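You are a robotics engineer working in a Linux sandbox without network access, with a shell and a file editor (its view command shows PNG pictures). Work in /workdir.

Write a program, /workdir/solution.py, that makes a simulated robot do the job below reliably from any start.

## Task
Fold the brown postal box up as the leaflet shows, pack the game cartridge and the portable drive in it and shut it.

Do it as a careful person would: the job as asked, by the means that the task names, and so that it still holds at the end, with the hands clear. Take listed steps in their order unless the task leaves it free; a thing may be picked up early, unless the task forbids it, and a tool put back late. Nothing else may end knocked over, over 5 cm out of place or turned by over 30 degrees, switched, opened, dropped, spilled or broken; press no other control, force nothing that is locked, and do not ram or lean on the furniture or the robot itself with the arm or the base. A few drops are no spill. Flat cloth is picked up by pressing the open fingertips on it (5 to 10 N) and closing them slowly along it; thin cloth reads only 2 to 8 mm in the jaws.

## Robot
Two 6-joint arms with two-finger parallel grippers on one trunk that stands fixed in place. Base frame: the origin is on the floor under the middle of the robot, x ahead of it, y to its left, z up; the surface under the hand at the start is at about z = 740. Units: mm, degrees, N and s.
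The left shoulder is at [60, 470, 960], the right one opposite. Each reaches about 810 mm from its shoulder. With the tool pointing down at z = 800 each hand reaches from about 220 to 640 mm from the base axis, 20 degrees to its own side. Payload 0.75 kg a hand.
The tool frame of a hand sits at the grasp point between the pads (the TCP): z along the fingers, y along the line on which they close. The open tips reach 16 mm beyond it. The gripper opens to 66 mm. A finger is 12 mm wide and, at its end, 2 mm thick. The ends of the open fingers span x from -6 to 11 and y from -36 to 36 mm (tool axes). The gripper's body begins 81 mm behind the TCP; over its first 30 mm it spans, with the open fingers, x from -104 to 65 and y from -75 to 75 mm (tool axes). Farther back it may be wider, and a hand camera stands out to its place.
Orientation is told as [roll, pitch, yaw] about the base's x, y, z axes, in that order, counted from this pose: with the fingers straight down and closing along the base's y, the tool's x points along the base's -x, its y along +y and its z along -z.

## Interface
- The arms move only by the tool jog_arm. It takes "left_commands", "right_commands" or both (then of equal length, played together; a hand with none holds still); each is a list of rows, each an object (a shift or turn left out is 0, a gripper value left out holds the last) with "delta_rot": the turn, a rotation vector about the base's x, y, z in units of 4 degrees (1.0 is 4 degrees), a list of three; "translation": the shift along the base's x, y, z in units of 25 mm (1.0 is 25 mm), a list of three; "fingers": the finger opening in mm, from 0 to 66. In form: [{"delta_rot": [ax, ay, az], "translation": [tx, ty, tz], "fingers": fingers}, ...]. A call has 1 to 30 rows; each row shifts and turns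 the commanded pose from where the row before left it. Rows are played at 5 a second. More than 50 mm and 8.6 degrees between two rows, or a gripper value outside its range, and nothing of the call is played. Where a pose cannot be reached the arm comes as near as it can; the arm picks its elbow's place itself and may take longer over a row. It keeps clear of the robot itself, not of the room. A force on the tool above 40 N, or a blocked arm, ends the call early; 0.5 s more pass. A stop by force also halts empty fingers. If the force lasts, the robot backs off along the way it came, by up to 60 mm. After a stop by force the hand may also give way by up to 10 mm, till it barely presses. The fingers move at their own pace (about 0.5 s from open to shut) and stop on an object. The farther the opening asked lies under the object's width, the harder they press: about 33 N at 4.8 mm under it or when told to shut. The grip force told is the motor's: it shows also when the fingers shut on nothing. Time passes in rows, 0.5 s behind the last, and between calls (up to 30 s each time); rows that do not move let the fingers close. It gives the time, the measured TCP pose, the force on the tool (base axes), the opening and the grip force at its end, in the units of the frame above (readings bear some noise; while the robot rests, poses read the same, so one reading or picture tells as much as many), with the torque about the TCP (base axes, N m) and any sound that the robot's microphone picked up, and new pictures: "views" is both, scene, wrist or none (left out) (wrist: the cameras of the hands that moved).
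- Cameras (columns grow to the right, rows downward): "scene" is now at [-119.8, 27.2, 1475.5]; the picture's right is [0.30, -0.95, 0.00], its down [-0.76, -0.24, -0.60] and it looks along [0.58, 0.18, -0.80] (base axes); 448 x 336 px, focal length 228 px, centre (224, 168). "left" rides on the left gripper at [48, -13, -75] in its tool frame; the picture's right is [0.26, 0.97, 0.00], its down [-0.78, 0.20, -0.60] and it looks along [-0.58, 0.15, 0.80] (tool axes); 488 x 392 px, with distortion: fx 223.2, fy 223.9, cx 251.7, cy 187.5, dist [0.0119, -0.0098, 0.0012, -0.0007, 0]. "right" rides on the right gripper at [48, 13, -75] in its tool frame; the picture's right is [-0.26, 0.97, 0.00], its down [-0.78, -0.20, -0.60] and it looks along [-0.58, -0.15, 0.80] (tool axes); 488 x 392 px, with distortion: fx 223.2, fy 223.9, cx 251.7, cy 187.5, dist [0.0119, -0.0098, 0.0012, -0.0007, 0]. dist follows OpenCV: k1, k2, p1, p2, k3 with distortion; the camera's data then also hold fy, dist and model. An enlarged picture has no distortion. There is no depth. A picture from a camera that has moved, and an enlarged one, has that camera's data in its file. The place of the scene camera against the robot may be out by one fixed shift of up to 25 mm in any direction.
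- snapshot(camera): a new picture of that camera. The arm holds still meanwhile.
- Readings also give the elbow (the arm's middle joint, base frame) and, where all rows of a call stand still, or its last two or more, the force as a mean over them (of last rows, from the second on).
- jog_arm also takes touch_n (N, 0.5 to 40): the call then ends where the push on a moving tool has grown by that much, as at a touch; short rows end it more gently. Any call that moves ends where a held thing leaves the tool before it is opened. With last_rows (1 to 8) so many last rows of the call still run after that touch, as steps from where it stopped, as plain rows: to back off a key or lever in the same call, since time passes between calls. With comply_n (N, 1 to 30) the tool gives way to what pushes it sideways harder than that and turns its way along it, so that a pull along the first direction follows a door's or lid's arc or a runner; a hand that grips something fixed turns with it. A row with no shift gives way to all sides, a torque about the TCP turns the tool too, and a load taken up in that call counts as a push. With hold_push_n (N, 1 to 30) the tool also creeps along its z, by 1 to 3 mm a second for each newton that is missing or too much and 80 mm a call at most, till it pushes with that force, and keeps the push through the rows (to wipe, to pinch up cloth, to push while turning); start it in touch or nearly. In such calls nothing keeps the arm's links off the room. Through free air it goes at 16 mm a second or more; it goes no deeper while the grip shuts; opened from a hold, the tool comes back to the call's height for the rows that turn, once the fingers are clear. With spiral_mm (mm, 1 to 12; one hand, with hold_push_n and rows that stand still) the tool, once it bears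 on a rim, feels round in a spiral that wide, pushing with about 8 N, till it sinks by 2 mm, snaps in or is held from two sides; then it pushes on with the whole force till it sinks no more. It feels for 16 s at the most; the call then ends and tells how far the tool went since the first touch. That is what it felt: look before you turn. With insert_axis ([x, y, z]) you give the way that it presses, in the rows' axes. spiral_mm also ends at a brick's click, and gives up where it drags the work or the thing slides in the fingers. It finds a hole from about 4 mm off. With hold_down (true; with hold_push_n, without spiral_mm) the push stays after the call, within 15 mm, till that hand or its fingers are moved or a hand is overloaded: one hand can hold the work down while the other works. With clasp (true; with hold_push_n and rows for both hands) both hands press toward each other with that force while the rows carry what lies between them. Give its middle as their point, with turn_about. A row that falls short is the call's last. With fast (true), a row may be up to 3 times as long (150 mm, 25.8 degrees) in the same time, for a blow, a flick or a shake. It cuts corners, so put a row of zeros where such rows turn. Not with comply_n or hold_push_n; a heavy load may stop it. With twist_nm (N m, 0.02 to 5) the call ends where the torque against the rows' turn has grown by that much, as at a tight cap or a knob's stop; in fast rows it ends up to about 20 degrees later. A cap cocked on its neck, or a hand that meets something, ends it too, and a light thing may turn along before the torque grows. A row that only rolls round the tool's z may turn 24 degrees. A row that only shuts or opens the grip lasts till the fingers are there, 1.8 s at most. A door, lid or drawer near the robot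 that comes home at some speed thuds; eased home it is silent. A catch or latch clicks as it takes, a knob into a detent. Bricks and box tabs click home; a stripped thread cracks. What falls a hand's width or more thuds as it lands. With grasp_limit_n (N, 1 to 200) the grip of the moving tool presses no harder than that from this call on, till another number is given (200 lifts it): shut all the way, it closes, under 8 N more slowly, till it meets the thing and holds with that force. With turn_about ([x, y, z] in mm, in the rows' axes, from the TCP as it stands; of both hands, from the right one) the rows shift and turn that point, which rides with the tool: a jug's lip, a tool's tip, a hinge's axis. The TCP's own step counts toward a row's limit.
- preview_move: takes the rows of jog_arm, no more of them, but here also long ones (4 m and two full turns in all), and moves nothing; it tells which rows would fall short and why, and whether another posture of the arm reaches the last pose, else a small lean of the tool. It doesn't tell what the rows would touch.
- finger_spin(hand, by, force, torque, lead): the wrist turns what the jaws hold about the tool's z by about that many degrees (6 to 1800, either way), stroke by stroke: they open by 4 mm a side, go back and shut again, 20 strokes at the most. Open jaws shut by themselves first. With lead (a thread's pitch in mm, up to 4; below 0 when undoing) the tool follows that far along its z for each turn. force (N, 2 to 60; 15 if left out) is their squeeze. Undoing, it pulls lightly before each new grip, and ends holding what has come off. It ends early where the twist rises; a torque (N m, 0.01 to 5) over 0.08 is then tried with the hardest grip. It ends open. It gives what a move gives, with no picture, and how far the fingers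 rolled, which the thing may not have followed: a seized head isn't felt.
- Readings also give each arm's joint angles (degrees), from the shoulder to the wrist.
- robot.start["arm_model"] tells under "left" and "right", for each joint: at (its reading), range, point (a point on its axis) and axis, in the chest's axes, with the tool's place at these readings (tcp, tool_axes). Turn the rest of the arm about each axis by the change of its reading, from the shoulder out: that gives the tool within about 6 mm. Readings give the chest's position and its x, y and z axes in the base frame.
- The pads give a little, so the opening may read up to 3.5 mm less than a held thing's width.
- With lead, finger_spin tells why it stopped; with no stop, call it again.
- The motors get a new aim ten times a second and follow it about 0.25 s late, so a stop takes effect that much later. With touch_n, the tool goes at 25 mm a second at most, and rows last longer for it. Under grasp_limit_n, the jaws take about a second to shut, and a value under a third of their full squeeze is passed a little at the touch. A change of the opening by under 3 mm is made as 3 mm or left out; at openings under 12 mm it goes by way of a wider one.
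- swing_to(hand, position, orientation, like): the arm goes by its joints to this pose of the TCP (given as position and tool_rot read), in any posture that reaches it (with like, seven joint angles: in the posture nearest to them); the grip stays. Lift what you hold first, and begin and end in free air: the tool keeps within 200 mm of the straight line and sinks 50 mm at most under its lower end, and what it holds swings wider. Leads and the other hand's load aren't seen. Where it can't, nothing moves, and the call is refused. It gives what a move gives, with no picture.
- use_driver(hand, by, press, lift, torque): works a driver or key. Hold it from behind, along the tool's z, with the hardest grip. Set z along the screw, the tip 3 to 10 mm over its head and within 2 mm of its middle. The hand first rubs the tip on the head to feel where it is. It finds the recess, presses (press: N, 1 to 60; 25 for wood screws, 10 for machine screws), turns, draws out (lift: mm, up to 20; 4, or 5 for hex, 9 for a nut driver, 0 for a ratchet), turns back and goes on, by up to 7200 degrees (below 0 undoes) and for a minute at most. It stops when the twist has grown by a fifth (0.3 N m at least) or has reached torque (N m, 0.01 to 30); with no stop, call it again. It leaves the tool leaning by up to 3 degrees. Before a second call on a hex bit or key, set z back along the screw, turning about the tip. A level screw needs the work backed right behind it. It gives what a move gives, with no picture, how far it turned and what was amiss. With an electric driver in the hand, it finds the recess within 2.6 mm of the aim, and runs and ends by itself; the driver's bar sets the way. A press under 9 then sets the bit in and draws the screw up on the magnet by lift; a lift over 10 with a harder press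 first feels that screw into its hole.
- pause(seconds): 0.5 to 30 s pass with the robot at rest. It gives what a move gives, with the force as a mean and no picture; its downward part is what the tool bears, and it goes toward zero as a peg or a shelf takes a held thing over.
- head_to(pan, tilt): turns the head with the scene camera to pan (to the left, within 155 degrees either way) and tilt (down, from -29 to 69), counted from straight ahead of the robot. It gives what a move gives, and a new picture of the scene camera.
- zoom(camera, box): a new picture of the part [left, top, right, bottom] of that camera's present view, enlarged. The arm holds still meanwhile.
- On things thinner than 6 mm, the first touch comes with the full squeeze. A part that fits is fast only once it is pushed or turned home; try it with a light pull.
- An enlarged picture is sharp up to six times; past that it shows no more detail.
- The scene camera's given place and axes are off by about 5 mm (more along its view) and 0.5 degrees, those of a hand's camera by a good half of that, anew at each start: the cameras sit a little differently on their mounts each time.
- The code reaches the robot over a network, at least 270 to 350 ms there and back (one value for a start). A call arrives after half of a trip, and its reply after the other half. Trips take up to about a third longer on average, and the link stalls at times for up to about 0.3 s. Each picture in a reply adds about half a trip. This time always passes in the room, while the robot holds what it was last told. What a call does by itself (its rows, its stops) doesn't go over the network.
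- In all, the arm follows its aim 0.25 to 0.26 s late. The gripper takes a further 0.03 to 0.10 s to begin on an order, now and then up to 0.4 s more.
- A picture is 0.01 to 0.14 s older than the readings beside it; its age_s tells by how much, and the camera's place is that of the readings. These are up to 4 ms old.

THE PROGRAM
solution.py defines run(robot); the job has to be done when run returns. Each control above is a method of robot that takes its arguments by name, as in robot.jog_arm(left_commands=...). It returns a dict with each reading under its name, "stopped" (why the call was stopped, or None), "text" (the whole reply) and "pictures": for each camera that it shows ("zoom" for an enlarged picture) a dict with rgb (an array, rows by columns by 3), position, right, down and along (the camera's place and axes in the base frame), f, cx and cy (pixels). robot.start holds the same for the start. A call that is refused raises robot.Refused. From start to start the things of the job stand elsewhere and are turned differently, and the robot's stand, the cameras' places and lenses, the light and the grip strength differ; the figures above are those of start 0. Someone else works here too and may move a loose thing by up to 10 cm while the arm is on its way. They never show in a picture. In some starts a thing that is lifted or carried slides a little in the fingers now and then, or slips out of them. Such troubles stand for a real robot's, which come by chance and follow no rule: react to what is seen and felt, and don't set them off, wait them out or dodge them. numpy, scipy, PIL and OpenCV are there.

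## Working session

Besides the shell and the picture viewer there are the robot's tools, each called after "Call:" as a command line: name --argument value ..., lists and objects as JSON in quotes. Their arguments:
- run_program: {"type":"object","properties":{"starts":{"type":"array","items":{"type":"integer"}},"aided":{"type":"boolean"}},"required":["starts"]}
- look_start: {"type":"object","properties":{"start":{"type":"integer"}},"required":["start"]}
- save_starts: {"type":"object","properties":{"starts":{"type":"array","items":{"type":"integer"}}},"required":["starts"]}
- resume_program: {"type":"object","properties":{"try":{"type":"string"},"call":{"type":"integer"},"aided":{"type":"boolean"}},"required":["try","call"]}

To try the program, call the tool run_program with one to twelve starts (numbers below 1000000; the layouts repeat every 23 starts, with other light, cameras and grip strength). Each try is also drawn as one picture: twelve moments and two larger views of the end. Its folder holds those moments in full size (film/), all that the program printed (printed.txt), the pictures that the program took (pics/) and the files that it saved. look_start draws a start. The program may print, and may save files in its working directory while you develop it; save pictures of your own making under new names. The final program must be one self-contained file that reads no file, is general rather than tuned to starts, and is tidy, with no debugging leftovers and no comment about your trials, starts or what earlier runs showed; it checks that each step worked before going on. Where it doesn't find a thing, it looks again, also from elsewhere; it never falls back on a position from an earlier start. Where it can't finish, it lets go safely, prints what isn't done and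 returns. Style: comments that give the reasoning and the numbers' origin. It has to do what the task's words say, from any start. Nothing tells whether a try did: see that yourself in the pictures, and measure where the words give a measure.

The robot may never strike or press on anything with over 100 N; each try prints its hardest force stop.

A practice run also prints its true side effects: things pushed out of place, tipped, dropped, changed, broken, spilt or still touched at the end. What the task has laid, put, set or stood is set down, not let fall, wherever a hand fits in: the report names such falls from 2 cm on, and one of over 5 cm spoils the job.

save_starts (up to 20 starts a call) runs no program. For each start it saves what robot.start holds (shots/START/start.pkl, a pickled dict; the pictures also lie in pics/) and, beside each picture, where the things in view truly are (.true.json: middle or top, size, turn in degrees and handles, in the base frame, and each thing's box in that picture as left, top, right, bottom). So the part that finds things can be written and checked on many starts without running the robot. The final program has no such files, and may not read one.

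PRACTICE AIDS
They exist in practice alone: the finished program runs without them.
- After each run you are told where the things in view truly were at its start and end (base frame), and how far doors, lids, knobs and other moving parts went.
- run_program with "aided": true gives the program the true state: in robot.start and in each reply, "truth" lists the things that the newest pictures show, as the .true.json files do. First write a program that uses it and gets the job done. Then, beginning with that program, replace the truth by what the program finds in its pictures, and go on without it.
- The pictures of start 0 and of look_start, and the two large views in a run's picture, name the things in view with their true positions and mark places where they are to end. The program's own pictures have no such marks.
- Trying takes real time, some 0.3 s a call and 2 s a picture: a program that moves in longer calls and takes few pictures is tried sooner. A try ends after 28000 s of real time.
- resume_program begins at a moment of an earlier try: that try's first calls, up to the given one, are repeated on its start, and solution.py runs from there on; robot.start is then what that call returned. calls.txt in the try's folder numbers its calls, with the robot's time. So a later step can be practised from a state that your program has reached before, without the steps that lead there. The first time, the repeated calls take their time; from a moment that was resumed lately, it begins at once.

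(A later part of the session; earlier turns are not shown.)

```bash
cd /workdir && cat dev/vis.py
```

```text
import numpy as np, cv2
from scipy.spatial.transform import Rotation as Rot
from scipy.ndimage import gaussian_filter1d

TABLE=740.0
HALF_T=1.5
def mirror(pts): return [(-x,y) for x,y in reversed(pts)]
def symmetric(pts): return list(pts)+mirror(pts)
SIDE=[(86.5,-60.7),(134.6,-60.7),(134.6,60.7),(86.5,60.7)]
FRONT_EAR=[(89.7,-60.7),(89.7,-119.2),(122.6,-119.2),(132.6,-99.0),(132.6,-60.7)]
BACK_EAR=[(132.5,60.7),(132.5,97.0),(122.5,117.0),(89.1,117.0),(89.1,60.7)]
WING=[(82.1,117.8),(90.0,120.0),(97.9,125.4),(105.8,134.2),(113.7,146.4),(121.7,162.6),(121.7,208.4),(82.1,223.5)]
# name: parent, a point on the crease, its direction, outline (anticlockwise)
PANELS={
 'base':(None,(0,0),(1,0),symmetric([(86.5,-64),(86.5,64)])),
 'side-':('base',(-86.5,0),(0,1),mirror(SIDE)),
 'side+':('base',(86.5,0),(0,-1),SIDE),
 'front ear-':('side-',(0,-60.7),(-1,0),mirror(FRONT_EAR)),
 'front ear+':('side+',(0,-60.7),(-1,0),FRONT_EAR),
 'back ear-':('side-',(0,60.7),(1,0),mirror(BACK_EAR)),
 'back ear+':('side+',(0,60.7),(1,0),BACK_EAR),
 'front':('base',(0,-64),(-1,0),symmetric([(87.7,-112.1),(87.7,-64)])),
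 'top':('front',(0,-112.1),(-1,0),symmetric([(83.8,-119.1),(83.8,-112.1)])),
 'inner':('top',(0,-119.1),(-1,0),symmetric([(29.7,-163.4),(31.8,-166.3),(63.1,-166.3),(65.2,-163.4),(81.1,-163.4),(83.8,-119.1)])),
 'back':('base',(0,64),(1,0),symmetric([(86.3,64),(86.3,112.1)])),
 'lid':('back',(0,112.1),(1,0),symmetric([(82.1,112.1),(82.1,230.2)])),
 'wing-':('lid',(-82.1,0),(0,1),mirror(WING)),
 'wing+':('lid',(82.1,0),(0,-1),WING),
 'flap':('lid',(0,230.2),(1,0),symmetric([(77.2,230.2),(65.3,269.4)])),
}
SLOT=[(29.4,-57.9),(29.4,-54.0),(65.4,-54.0),(65.4,-57.9)]
NAMES=list(PANELS); IDX={n:i for i,n in enumerate(NAMES)}
PARENT=[IDX.get(PANELS[n][0],-1) for n in NAMES]
PIVOT=np.array([(*PANELS[n][1],0) for n in NAMES],float)
AXIS=np.array([(*PANELS[n][2],0) for n in NAMES],float)
def _moved_by():
    m=np.zeros((len(NAMES),len(NAMES)),bool)
    for k in range(1,len(NAMES)):
        m[k]=m[PARENT[k]]; m[k,k]=True
    return m
MOVED_BY=_moved_by()
RES=4; X0,Y0=-150,-180
def _raster():
    lab=np.full((470*RES,300*RES),255,np.uint8)
    def fill(poly,v): cv2.fillPoly(lab,[np.round((np.array(poly)-(X0,Y0))*RES*8-4).astype(np.int32)],v,shift=3)
    for k,n in enumerate(NAMES): fill(PANELS[n][3],k)
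    fill(SLOT,255); fill(mirror(SLOT),255)
    return lab
LABEL=_raster()
GAP=[cv2.distanceTransform((LABEL!=k).astype(np.uint8),cv2.DIST_L2,3)[::2,::2]/RES for k in range(len(NAMES))]
def lookup(img,xy,res):
    i=((xy[...,1]-Y0)*res).astype(int).clip(0,img.shape[0]-1); j=((xy[...,0]-X0)*res).astype(int).clip(0,img.shape[1]-1)
    return img[i,j]
def _samples(step=3.0):
    out=[]
    polys=[(k,PANELS[n][3]) for k,n in enumerate(NAMES)]+[(0,SLOT),(0,mirror(SLOT))]
    e=0
    for k,poly in polys:
        for a,b in zip(poly,poly[1:]+poly[:1]):
            a,b=np.array(a,float),np.array(b,float); L=np.linalg.norm(b-a); t=(b-a)/L; n=np.array([t[1],-t[0]])
            cnt=max(1,int(round(L/step)))
            for s in (np.arange(cnt)+.5)/cnt:
                p=a+s*(b-a); nb=lookup(LABEL,p+0.7*n,RES)
                out.append((k,-1 if nb==255 else nb,*p,0,*t,0,*n,0,e))
            e+=1
    o=np.array(out,float)
    return o[:,0].astype(int),o[:,1].astype(int),o[:,2:5],o[:,5:8],o[:,8:11],o[:,11].astype(int)
S_PANEL,S_NEXT,S_POINT,S_TANGENT,S_OUT,S_EDGE=_samples()

def rotv(v): return Rot.from_rotvec(v,degrees=True).as_matrix()
def unit(v): return np.asarray(v,float)/np.linalg.norm(v,axis=-1,keepdims=True)

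class Box:
    def __init__(s,x,y,yaw):
        s.p=np.array([x,y,TABLE+HALF_T]); s.R=rotv([0,0,yaw]); s.q=np.zeros(len(NAMES))
    def copy(s):
        b=Box(0,0,0); b.p,b.R,b.q=s.p.copy(),s.R.copy(),s.q.copy(); return b
    def __getitem__(s,n): return s.q[IDX[n]]
    def __setitem__(s,n,v): s.q[IDX[n]]=v
    @property
    def yaw(s): return np.degrees(np.arctan2(s.R[1,0],s.R[0,0]))
    def frames(s):
        Rs=np.empty((len(NAMES),3,3)); ps=np.empty((len(NAMES),3)); Rs[0],ps[0]=s.R,s.p
        turns=rotv(AXIS*s.q[:,None])
        for k in range(1,len(NAMES)):
            j=PARENT[k]; Rs[k]=Rs[j]@turns[k]; ps[k]=ps[j]+(Rs[j]-Rs[k])@PIVOT[k]
        return Rs,ps
    def at(s,name,pt):
        Rs,ps=s.frames(); k=IDX[name]; return np.asarray(pt,float)@Rs[k].T+ps[k]

class View:
    def __init__(s,pic):
        s.rgb=np.asarray(pic['rgb'],np.float32); s.p=np.array(pic['position'],float)
        u,_,vt=np.linalg.svd(np.c_[pic['right'],pic['down'],pic['along']]); s.R=u@vt
        s.f=np.array([pic['f'],pic.get('fy',pic['f'])]); s.c=np.array([pic['cx'],pic['cy']]); s.dist=np.array(pic.get('dist',np.zeros(5)),float)
        s.size=np.array(s.rgb.shape[1::-1]); s.hidden=np.zeros(s.rgb.shape[:2],np.uint8)
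        s.grey=s.rgb.mean(-1)
        r,b=s.rgb[...,0],s.rgb[...,2]; ratio=(r+1)/(b+1); plain=(s.grey>70)&(ratio<1.25)&(ratio>0.8)
        s.cast=np.median(ratio[plain]) if plain.sum()>500 else 1.0
        s.brown=r-s.cast*b
    def depth(s,P): return (P-s.p)@s.R[:,2]
    def project(s,P):
        d=(np.asarray(P,float)-s.p)@s.R; z=np.maximum(d[...,2],1e-3); x,y=(d[...,0]/z).clip(-50,50),(d[...,1]/z).clip(-50,50)
        k1,k2,p1,p2,_=s.dist; r2=np.minimum(x*x+y*y,2.5); g=1+k1*r2+k2*r2*r2
        return np.stack([x*g+2*p1*x*y+p2*(r2+2*x*x),y*g+p1*(r2+2*y*y)+2*p2*x*y],-1)*s.f+s.c
    def rays(s,uv):
        K=np.array([[s.f[0],0,s.c[0]],[0,s.f[1],s.c[1]],[0,0,1]])
        xy=cv2.undistortPoints(np.asarray(uv,float).reshape(-1,1,2),K,s.dist)[:,0]
        return np.c_[xy,np.ones(len(xy))]@s.R.T
    def on_plane(s,uv,z):
        d=s.rays(uv); return s.p+d*((z-s.p[2])/d[:,2])[:,None]
    def sample(s,img,uv,mode=cv2.INTER_LINEAR):
        uv=(np.asarray(uv)-0.5).astype(np.float32)
        if uv.ndim==2: return cv2.remap(img,uv[:,None,0],uv[:,None,1],mode,borderMode=cv2.BORDER_REPLICATE)[:,0]
        return cv2.remap(img,uv[...,0],uv[...,1],mode,borderMode=cv2.BORDER_REPLICATE)
    def open_at(s,uv,rim=2):
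        inside=((uv>rim)&(uv<s.size-rim)).all(-1)
        return inside&(s.sample(s.hidden,uv.clip(0,s.size),cv2.INTER_NEAREST)==0)
    def hide(s,pts,grow=3):
        pts=pts[s.depth(pts)>3]
        if len(pts)<3: return
        hull=cv2.convexHull(s.project(pts).clip(-4000,4000).astype(np.int32))
        cv2.fillConvexPoly(s.hidden,hull,1); cv2.polylines(s.hidden,[hull],True,1,2*grow+1)
    def gradient(s,P,n):
        """How far an image point moves along n for a shift of P."""
        d=(P-s.p)@s.R; z=d[:,2]; m=n*s.f
        return np.c_[m[:,0]/z,m[:,1]/z,-(m[:,0]*d[:,0]+m[:,1]*d[:,1])/z**2]@s.R.T

def finger_points(side,opening):
    rows=[(16,-1.5,8,0,2.8),(-20,-14,16.2,3.1,15.5),(-38,-20,22,4.7,22),(-52,-28,31,6,26),(-64,-26,29,7,26),(-85,-18,22,7,26)]
    return np.array([(x,side*(opening/2+y),z) for z,x0,x1,y0,y1 in rows for x in (x0,x1) for y in (y0,y1)],float)
def hide_fingers(view,p,R,opening,grow=3):
    for side in (-1,1):
        f=finger_points(side,opening)@R.T+p
        view.hide(f[:12],grow); view.hide(f[8:],grow+6)

def cast(view,Rs,ps,P,own):
    """For rays through P: is another panel in front of it, is one behind it."""
    front=np.zeros(len(P),bool); behind=np.zeros(len(P),bool); L=np.linalg.norm(P-view.p,axis=1)
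    for k in range(len(NAMES)):
        o=Rs[k].T@(view.p-ps[k]); d=(P-view.p)@Rs[k]; dz=np.where(abs(d[:,2])<1e-6,1e-6,d[:,2])
        for z in (HALF_T,-HALF_T):
            t=((z-o[2])/dz).clip(-1,20); gap=lookup(GAP[k],o[:2]+t[:,None]*d[:,:2],RES/2)
            hit=(gap<0.5)&(t>0)&(own!=k)
            front|=hit&((t-1)*L<-2.0); behind|=hit&((t-1)*L>=-2.0)&(z*o[2]>0)
    return front,behind

def edges(view,box,use=None):
    Rs,ps=box.frames(); R=Rs[S_PANEL]
    eye=np.einsum('kji,kj->ki',Rs,view.p-ps); face=np.sign(eye[:,2]); sf=face[S_PANEL]
    local=S_POINT+np.outer(sf*HALF_T,[0,0,1])
    sight=unit(eye[S_PANEL]-local)
    crease=S_NEXT>=0; turned=crease&(face[S_NEXT]!=sf)
    # at a crease the outline is the rounded back of the fold
    T=S_TANGENT; side=unit(np.cross(T,sight)+1e-9); side*=np.sign((side*S_OUT).sum(1))[:,None]
    local=np.where(turned[:,None],S_POINT+HALF_T*side,local)
    P=np.einsum('nij,nj->ni',R,local)+ps[S_PANEL]; Tw=np.einsum('nij,nj->ni',R,T); Ow=np.einsum('nij,nj->ni',R,side)
    uv=view.project(P); ok=(view.depth(P)>15)&(abs(sight[:,2])>0.1)&(~crease|turned&(sf<0))
    if use is not None: ok&=use[S_PANEL]
    ok&=view.open_at(uv)
    i=np.flatnonzero(ok)
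    front,behind=cast(view,Rs,ps,P[i]+1.0*Ow[i],S_PANEL[i])
    front|=cast(view,Rs,ps,P[i]-1.5*Ow[i],S_PANEL[i])[0]
    i,behind=i[~front],behind[~front]
    t=view.project(P[i]+0.5*Tw[i])-uv[i]; n=unit(np.c_[t[:,1],-t[:,0]]+1e-9)
    n*=np.sign(((view.project(P[i]+0.5*Ow[i])-uv[i])*n).sum(1))[:,None]
    cut_seen=((sight[i]*S_OUT[i]).sum(1)>0.15)&~crease[i]
    return dict(i=i,local=local[i],P=P[i],uv=uv[i],n=n,faint=behind&~cut_seen,weight=(np.linalg.norm(t,axis=1)*6/4).clip(0.1,1))

def find_edges(view,e,radius,keep=3):
    s=np.arange(-radius-3,radius+3.1,0.5); X=e['uv'][:,None]+s[None,:,None]*e['n'][:,None]
    c=view.sample(view.brown,X); g=view.sample(view.grey,X)
    inner=np.roll(gaussian_filter1d(c,3,axis=1),5,axis=1); inner_g=np.roll(gaussian_filter1d(g,3,axis=1),5,axis=1)
    is_card=(inner/(inner_g+5)-0.12).clip(0,0.1)*10
    fall=-gaussian_filter1d(c,2,axis=1,order=1)*5/(np.maximum(inner,0)+6)
    step=abs(gaussian_filter1d(g,2,axis=1,order=1))*5/(inner_g+15)*3
    score=np.where(e['faint'][:,None],step,fall)*is_card
    a,b,d=score[:,:-2],score[:,1:-1],score[:,2:]
    peak=(b>a)&(b>=d)&(b>0.2)&(abs(s[1:-1])<=radius)&view.open_at(X[:,1:-1])
    where=s[1:-1]+0.25*(a-d)/np.minimum(a-2*b+d,-1e-6)
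    value=np.where(peak,np.minimum(b,0.6)/0.6,0)
    best=np.argsort(-value*(1-0.5*abs(where)/radius),axis=1)[:,:keep]
    return np.take_along_axis(where,best,1),np.take_along_axis(value,best,1)

def jacobian(view,box,e,frames):
    Rs,ps=frames; k=S_PANEL[e['i']]; P=np.einsum('nij,nj->ni',Rs[k],e['local'])+ps[k]
    g=view.gradient(P,e['n']); rad=np.pi/180
    axes=np.einsum('kij,kj->ki',Rs,AXIS); pivots=np.einsum('kij,kj->ki',Rs,PIVOT)+ps
    Jq=(np.cross(axes[None],P[:,None]-pivots[None])*g[:,None]).sum(-1)*MOVED_BY[k]*rad
    Jbox=np.c_[g,np.cross(P-box.p,g)*rad]
    Jcam=-np.c_[g,np.cross(P-view.anchor,g)*rad]
    return P,np.c_[Jbox,Jq],Jcam

def fit(views,box,box_sd,q_sd,cam_sd,radii=(20,10,5,3),use=None):
    """views share one camera correction (shift, turn about views[0].anchor)."""
    box=box.copy(); nq=len(NAMES); sd=np.r_[box_sd,q_sd,cam_sd].clip(1e-3,None); x=np.zeros(len(sd)); H=np.diag(1/sd**2)
    for radius in radii:
        found=[]
        for v in views:
            e=edges(v,box,use)
            if len(e['i']): found.append((v,e,*find_edges(v,e,radius)))
        if not found: return box,dict(n=0,good=0,share=0,sd=sd,x=x,found=[])
        for width in radius*np.array([0.7,0.55,0.42,0.33,0.25,0.2]):
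            H=np.diag(1/sd**2); g=-x/sd**2; frames=box.frames(); res=[]
            for v,e,where,value in found:
                P,Jb,Jc=jacobian(v,box,e,frames); J=np.c_[Jb,Jc]
                r=where-((v.project(P)-e['uv'])*e['n']).sum(1)[:,None]
                like=value/(1+(r/width)**2)**2; tot=like.sum(1)
                rr=(like*r).sum(1)/(tot+1e-9); w=np.minimum(tot,1)*e['weight']/(2.5*width)**2
                H+=J.T@(J*w[:,None]); g+=J.T@(w*rr); res.append(((abs(r)<1.5)&(value>0)).any(1))
            dx=np.linalg.solve(H,g); x+=dx
            box.p+=dx[:3]; box.R=rotv(dx[3:6])@box.R; box.q+=dx[6:6+nq]
            turn=rotv(dx[-3:])
            for v in views:
                v.p=v.anchor+dx[-6:-3]+turn@(v.p-v.anchor); v.R=turn@v.R; v.anchor=v.anchor+dx[-6:-3]
    good=np.concatenate(res); clear=np.concatenate([~f[1]['faint'] for f in found]); panel=np.concatenate([S_PANEL[f[1]['i']] for f in found])
    return box,dict(n=len(good),good=good.sum(),share=good[clear].mean() if clear.any() else 0,sd=np.sqrt(np.diag(np.linalg.inv(H))),x=x,found=found,
                    per_panel=(np.bincount(panel,good,nq),np.bincount(panel,minlength=nq)))

MOUNT_AT=np.array([48.2,12.77,-74.5])
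def nominal_mount(hand):
    sg=-1 if hand=='left' else 1
    along=unit([-0.5768,-0.1527*sg,0.8025]); right=np.array([-0.2558*sg,0.9667,0]); right=unit(right-along*(right@along))
    return MOUNT_AT*[1,sg,1],np.c_[right,np.cross(along,right),along]
def calibrate_mount(hand,pic,opening):
    v=View(pic); v.p,v.R=nominal_mount(hand); P=[];T=[];I=[]
    for side in (-1,1):
        at=lambda x,y,z:np.array([x,side*(opening/2+y),z])
        near,far,outer=at(8,-0.12,16),at(-1.53,-0.12,16),at(8,2.7,16)
        for a,b,ts in ((near,far,np.linspace(.2,.8,7)),(far,at(-23.89,5.73,-50),np.linspace(.04,.85,24)),(outer,at(16.17,15.51,-20),np.linspace(.04,.8,20))):
            P+=[a+t*(b-a) for t in ts]; T+=[unit(b-a)]*len(ts); I+=[at(2,8,-5)]*len(ts)
    P,T,I=np.array(P),np.array(T),np.array(I); sd=np.array([2.5,2.5,2.5,.3,.3,.3]); x=np.zeros(6)
    for radius in (22,14,8,4,2.5,2):
        uv=v.project(P); t=v.project(P+T)-uv; n=unit(np.c_[t[:,1],-t[:,0]]); n*=np.sign(((uv-v.project(I))*n).sum(1))[:,None]
        s=np.arange(-radius-3,radius+3.1,0.5); prof=v.sample(v.grey,uv[:,None]+s[None,:,None]*n[:,None])
        d=gaussian_filter1d(prof,1.6,axis=1,order=1)*(abs(s)<=radius+0.5); k=d.argmax(1).clip(1,len(s)-2); i=np.arange(len(k))
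        a,b,c=d[i,k-1],d[i,k],d[i,k+1]; off=s[k]+0.25*(a-c)/np.minimum(a-2*b+c,-1e-6); ok=(b>3)&(abs(off)<radius)
        for _ in range(5):
            r=off-((v.project(P)-uv)*n).sum(1); g=v.gradient(P,n); J=-np.c_[g,np.cross(P-v.p,g)*np.pi/180]
            w=ok/(1+(r/max(0.5,radius/4))**2)/0.25
            dx=np.linalg.solve(J.T@(J*w[:,None])+np.diag(1/sd**2),J.T@(w*r)-x/sd**2); x+=dx; v.p=v.p+dx[:3]; v.R=rotv(dx[3:])@v.R
    return v.p,v.R,(ok&(abs(r)<0.7)).mean(),x
```

```bash
cd /workdir && cat dev/ctl.py dev/kin.py
```

```text
FRICTION=np.array([0.25,0.55,0.42,0.1,0.1,0.15])
LOWER=np.array([-175,-104,2,-175,-105,-175.]); UPPER_END=np.array([175,70,178,175,126,175.]); UP=np.array([0,0,1.])
STIFFNESS=np.array([0.9,4.6,4.2,0.18,0.65,0.18])
TIP=np.array([3.2,0,16.])
BODY=np.array([(x,y,z) for x in (-104,65) for y in (-75,75) for z in (-81,-111)],float)
class Halted(Exception): pass
def tool_axes(point,close):
    z=unit(point); y=unit(np.asarray(close,float)-z*(z@close)); return np.c_[np.cross(y,z),y,z]
def tcp_for(tip,R,side=0,opening=0):
    return np.asarray(tip,float)-R@(TIP+[0,side*opening/2,0])
def blend(a,b,t):
    return a[0]+t*(b[0]-a[0]),rotv(t*turn_between(a[1],b[1]))@a[1]
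class Hand:
    pressing=False
    def __init__(s,name,reply):
        s.name=name; s.offset=np.zeros(6); s.shift=np.zeros(3); s.local=np.zeros(6); s.mount=nominal_mount(name)
        s.read(reply); s.cmd=s.told; s.bias=np.array([0,-0.8,-0.3,0,0,0]); s.sense=np.zeros(6); s.goal=s.q.copy(); s.grip=66.
    def read(s,reply):
        s.told=np.array(reply[s.name+'_position'],float),from_rpy(reply[s.name+'_tool_rot'])
        s.q=joints_of(reply,s.name); q=inverse(s.name,*s.told,s.q)
        if abs(q-s.q).max()<0.6: s.q=(s.q+q)/2
        s.opening=reply[s.name+'_gripper_width']; s.force=np.array(reply[s.name+'_ft_force']); s.squeeze=reply[s.name+'_gripper_force']
    def pose_at(s,q):
        p,R,_,_=forward(s.name,q+s.offset); return p+s.shift+s.local[:3],rotv(s.local[3:])@R
    @property
    def pose(s): return s.pose_at(s.q)
    def tip(s,side=0):
        p,R=s.pose; return p+R@(TIP+[0,side*s.opening/2,0])
    def joints_for(s,p,R,near=None):
        near=s.q if near is None else near
        return inverse(s.name,p-s.shift-s.local[:3],rotv(-s.local[3:])@R,near+s.offset)-s.offset
    def path(s,poses):
        qs=[]; q=np.array([0,20,100,0,60,0.])
        for i,(p,R,*_) in enumerate(poses):
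            q=s.joints_for(p,R,q)
            if q[4]<0: q=(q*[1,1,1,1,-1,1]+[0,0,0,180,0,180]+180)%360-180
            if np.linalg.norm(s.pose_at(q)[0]-p)>0.5: q=q*np.nan
            qs.append(q)
        return np.array(qs)
    def ease(s,poses):
        qs=s.path(poses)
        if np.isnan(qs).any() or (len(qs)>1 and abs(np.diff(qs[:,[3,5]],axis=0)).max()>150): return -99
        body=np.concatenate([BODY@R.T+p for p,R,*_ in poses]); x,y,z=body.T
        room=min((z-TABLE).min(),np.maximum(x-205,z-855).min(),(615-y).min())
        return min((qs-LOWER).min(),(UPPER_END-qs).min(),qs[:,4].min()-15,qs[:,2].min()-20,room)
    def spring(s,q,force,at):
        J=arm_jacobian(s.name,q+s.offset); F=np.asarray(force,float)
        return (J[:3].T@F*180/np.pi+J[3:].T@np.cross(at-s.pose_at(q)[0],F))/1000/STIFFNESS
    def false_force(s,a,b):
        qa,qb=s.path([a,b]); J=arm_jacobian(s.name,qa)*np.r_[[180/np.pi/1000]*3,1,1,1][:,None]
        return -np.linalg.solve(J.T,FRICTION*STIFFNESS*np.sign(qb-qa))[:3]
    def rows(s,qs,grips,springs):
        rows=[]; prev=s.q
        for q,g,spring in zip(qs,grips,springs):
            if rows or spring is not None and s.pressing: step=(q-(prev if rows else s.goal))/0.1
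            else: step=np.sign(q-prev)*np.maximum(abs(q-prev)-0.06,0)/0.08
            s.sense=np.clip(s.sense+step,-1,1); prev=q; s.pressing=spring is not None and abs(spring).max()>0.3
            p,R,_,_=forward(s.name,q+s.bias+FRICTION*s.sense*(0.7 if s.pressing else 1)+(0 if spring is None else spring))
            d,w=p-s.cmd[0],turn_between(s.cmd[1],R); k=min(1,49/(np.linalg.norm(d)+1e-9),8.5/(np.linalg.norm(w)+1e-9)); d,w=d*k,w*k
            s.cmd=(s.cmd[0]+d,rotv(w)@s.cmd[1]); row={'translation':(d/25).tolist(),'delta_rot':(w/4).tolist()}
            if g is not None: row['fingers']=s.grip=float(np.clip(g,0,66))
            rows.append(row)
        s.goal=prev
        return rows
    def learn(s,gain=0.5):
        s.bias=np.clip(s.bias+gain*np.clip(s.goal-s.q,-1,1),-2.5,2.5)
class Rig:
    def __init__(s,robot):
        s.robot=robot; s.calls=0; s.hands={n:Hand(n,robot.start) for n in('left','right')}; s.left,s.right=s.hands['left'],s.hands['right']; s.last=robot.start
    def call(s,name,**k):
        r=getattr(s.robot,name)(**k); s.calls+=1
        if 'left_position' in r:
            for h in s.hands.values(): h.read(r)
            s.last=r
        return r
    def play(s,hand,qs,grips=None,learn=True,springs=None,**k):
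        springs=springs or [None]*len(qs)
        grips=[None]*len(qs) if grips is None else list(grips)
        for i in range(0,len(qs),30):
            final=i+30>=len(qs)
            r=s.call('jog_arm',**{hand.name+'_commands':hand.rows(qs[i:i+30],grips[i:i+30],springs[i:i+30])},**{a:b for a,b in k.items() if final or a!='views'})
            trouble=r['stopped'] or next((f'{a}: {b}' for a,b in r.items() if 'out of reach' in a),None)
            if trouble:
                hand.cmd=hand.told; hand.sense[:]=0; hand.pressing=False; raise Halted(trouble)
            if learn: hand.learn()
        return r
    def follow(s,hand,poses,grips=None,**k):
        qs=[]; springs=[]; q=hand.q
        for p,R,*push in poses:
            q=hand.joints_for(p,R,q); qs.append(q); springs.append(hand.spring(q,*push) if push else None)
        return s.play(hand,qs,grips,springs=springs,**k)
    def line(s,hand,p,R=None,grip=None,step=25,turn=6,**k):
        a=hand.pose; b=(np.asarray(p,float),a[1] if R is None else R)
        n=int(max(np.linalg.norm(b[0]-a[0])/step,np.linalg.norm(turn_between(a[1],b[1]))/turn))+1
        return s.follow(hand,[blend(a,b,(i+1)/n) for i in range(n)],[grip]*n,**k)
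    def swing(s,hand,p,R,grip=None,**k):
        q=hand.path([(np.asarray(p,float),R)])[0]
        if np.isnan(q).any(): raise Halted('pose out of reach')
        for n in range(1,120):
            qs=np.linspace(hand.q,q,n+1); P=[forward(hand.name,x)[:2] for x in qs]
            if all(np.linalg.norm(b[0]-a[0])<36 and np.linalg.norm(turn_between(a[1],b[1]))<7.2 for a,b in zip(P,P[1:])): break
        return s.play(hand,qs[1:],[grip]*n,**k)
    def sync(s,hand):
        p,R=hand.cmd; q=hand.q.copy()
        if hand.name=='left': q[[0,3,5]]*=-1
        s.call('swing_to',hand=hand.name,position=p.tolist(),orientation=Rot.from_matrix(R@DOWN.T).as_euler('xyz',degrees=True).tolist(),like=np.insert(q,2,0).tolist())
    def settle(s,hand,p,R,tol=1.0,tries=3):
        for _ in range(tries):
            if np.linalg.norm(hand.pose[0]-p)<tol: break
            s.follow(hand,[(p,R)])
    def wrist_view(s,hand,reply=None):
        reply=reply or s.call('snapshot',camera=hand.name)
        v=View(reply['pictures'][hand.name]); p,R=hand.pose
        v.p,v.R,v.anchor=p+R@hand.mount[0],R@hand.mount[1],p.copy(); hide_fingers(v,p,R,hand.opening)
        return v
    def calibrate(s,hand,box,poses,free_box):
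        seen=[]
        for p,R in poses:
            s.swing(hand,p,R,grip=66); r=s.call('snapshot',camera=hand.name)
            if not seen:
                *hand.mount,quality,_=calibrate_mount(hand.name,r['pictures'][hand.name],hand.opening)
            v=s.wrist_view(hand,r); first=not seen
            _,info=fit([v],box,np.zeros(6),np.zeros(len(NAMES)),[12,12,12,4,4,4] if first else [4,4,4,2,2,2],(45,30,18,10,5,3) if first else (20,10,5,3))
            seen.append((hand.q.copy(),v.anchor,v.R@hand.mount[1].T,np.hypot(info['sd'][-6:],[.4,.4,.4,.15,.15,.15])))
            x=np.r_[hand.offset,hand.shift]; prior=np.array([1,1,1,2.5,2.5,2.5,15,15,15.])
            for _ in range(3):
                H=np.diag(1/prior**2); g=-x/prior**2
                for q,p,R,sd in seen:
                    pf,Rf,_,_=forward(hand.name,q+x[:6]); J=np.c_[arm_jacobian(hand.name,q+x[:6]),np.eye(6)[:,:3]]/sd[:,None]
                    e=np.r_[p-pf-x[6:],turn_between(Rf,R)]/sd; H+=J.T@J; g+=J.T@e
                x=x+np.linalg.solve(H,g)
            hand.offset,hand.shift=x[:6],x[6:]
            hand.local[:]=0; log('cal',hand.name,info['n'],info['share'],x,e*sd)
    def look(s,hand,box,box_sd=(2,2,1),q_sd=None,radii=(14,8,4,3),cam_sd=(1,1,1,.4,.4,.4),tag=''):
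        v=s.wrist_view(hand); qs=np.zeros(len(NAMES))
        for n,sd in (q_sd or {}).items(): qs[IDX[n]]=sd
        new,info=fit([v],box,[box_sd[0],box_sd[1],0,0,0,box_sd[2]],qs,cam_sd,radii)
        hand.local+=info['x'][-6:]
        show(tag,v,new,info); s.info=info
        return new
DOWN=np.diag([-1.,1.,-1.])
def from_rpy(rpy): return Rot.from_euler('xyz',rpy,degrees=True).as_matrix()@DOWN
def turn_between(A,B): return Rot.from_matrix(B@A.T).as_rotvec(degrees=True)
SHOULDER={'left':np.array([60,470,960.]),'right':np.array([60,-470,960.])}
FLANGE=np.array([[0,0,1],[0,1,0],[-1,0,0.]])
UPPER=np.hypot(60,300); FORE=300.; HAND=199.7
def _rx(a): c,s=np.cos(np.radians(a)),np.sin(np.radians(a)); return np.array([[1,0,0],[0,c,-s],[0,s,c]])
def _ry(a): c,s=np.cos(np.radians(a)),np.sin(np.radians(a)); return np.array([[c,0,s],[0,1,0],[-s,0,c]])
def _rz(a): c,s=np.cos(np.radians(a)),np.sin(np.radians(a)); return np.array([[c,-s,0],[s,c,0],[0,0,1]])
def joints_of(reply,hand):
    q=np.delete(np.array(reply[hand+'_joint angles'],float),2)
    if hand=='left': q[[0,3,5]]*=-1
    return q
def forward(hand,q):
    p=SHOULDER[hand].copy(); R=_rz(q[0]); A=[R[:,2]]; P=[p]
    for turn,ax,a,d in ((_ry,1,q[1],[60,0,300]),(_ry,1,q[2]-90,[200,0,0]),(_rx,0,q[3],[100,0,0]),(_ry,1,q[4],[104.7,0,0]),(_rx,0,q[5],[95,0,0])):
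        A.append(R[:,ax]); P.append(p); R=R@turn(a); p=p+R@d
    return p,R@FLANGE,np.array(A),np.array(P)
def arm_jacobian(hand,q):
    p,_,A,P=forward(hand,q); return np.r_[np.cross(A,p-P).T*np.pi/180,A.T]
def inverse(hand,p,R,near):
    w=p-HAND*R[:,2]-SHOULDER[hand]; r=np.hypot(w[0],w[1]); L=min(np.hypot(r,w[2]),UPPER+FORE-0.01)
    q0=np.degrees(np.arctan2(w[1],w[0]))
    lift=np.arctan2(w[2],r)+np.arccos((UPPER**2+L*L-FORE**2)/(2*UPPER*L))
    q1=np.degrees(np.arctan2(300,60)-lift)
    bend=np.degrees(np.arccos((L*L-UPPER**2-FORE**2)/(2*UPPER*FORE)))
    q2=bend+90-np.degrees(np.arctan2(300,60))
    M=(_rz(q0)@_ry(q1+q2-90)).T@R@FLANGE.T
    q4=np.degrees(np.arccos(np.clip(M[0,0],-1,1))); q3=np.degrees(np.arctan2(M[1,0],-M[2,0])); q5=np.degrees(np.arctan2(M[0,1],M[0,2]))
    options=[np.array([q0,q1,q2,q3,q4,q5]),np.array([q0,q1,q2,q3+180,-q4,q5+180])]
    options=[(q+180)%360-180 for q in options]
    return min(options,key=lambda q:abs(q-near)@[1,1,1,3,1,1])
```

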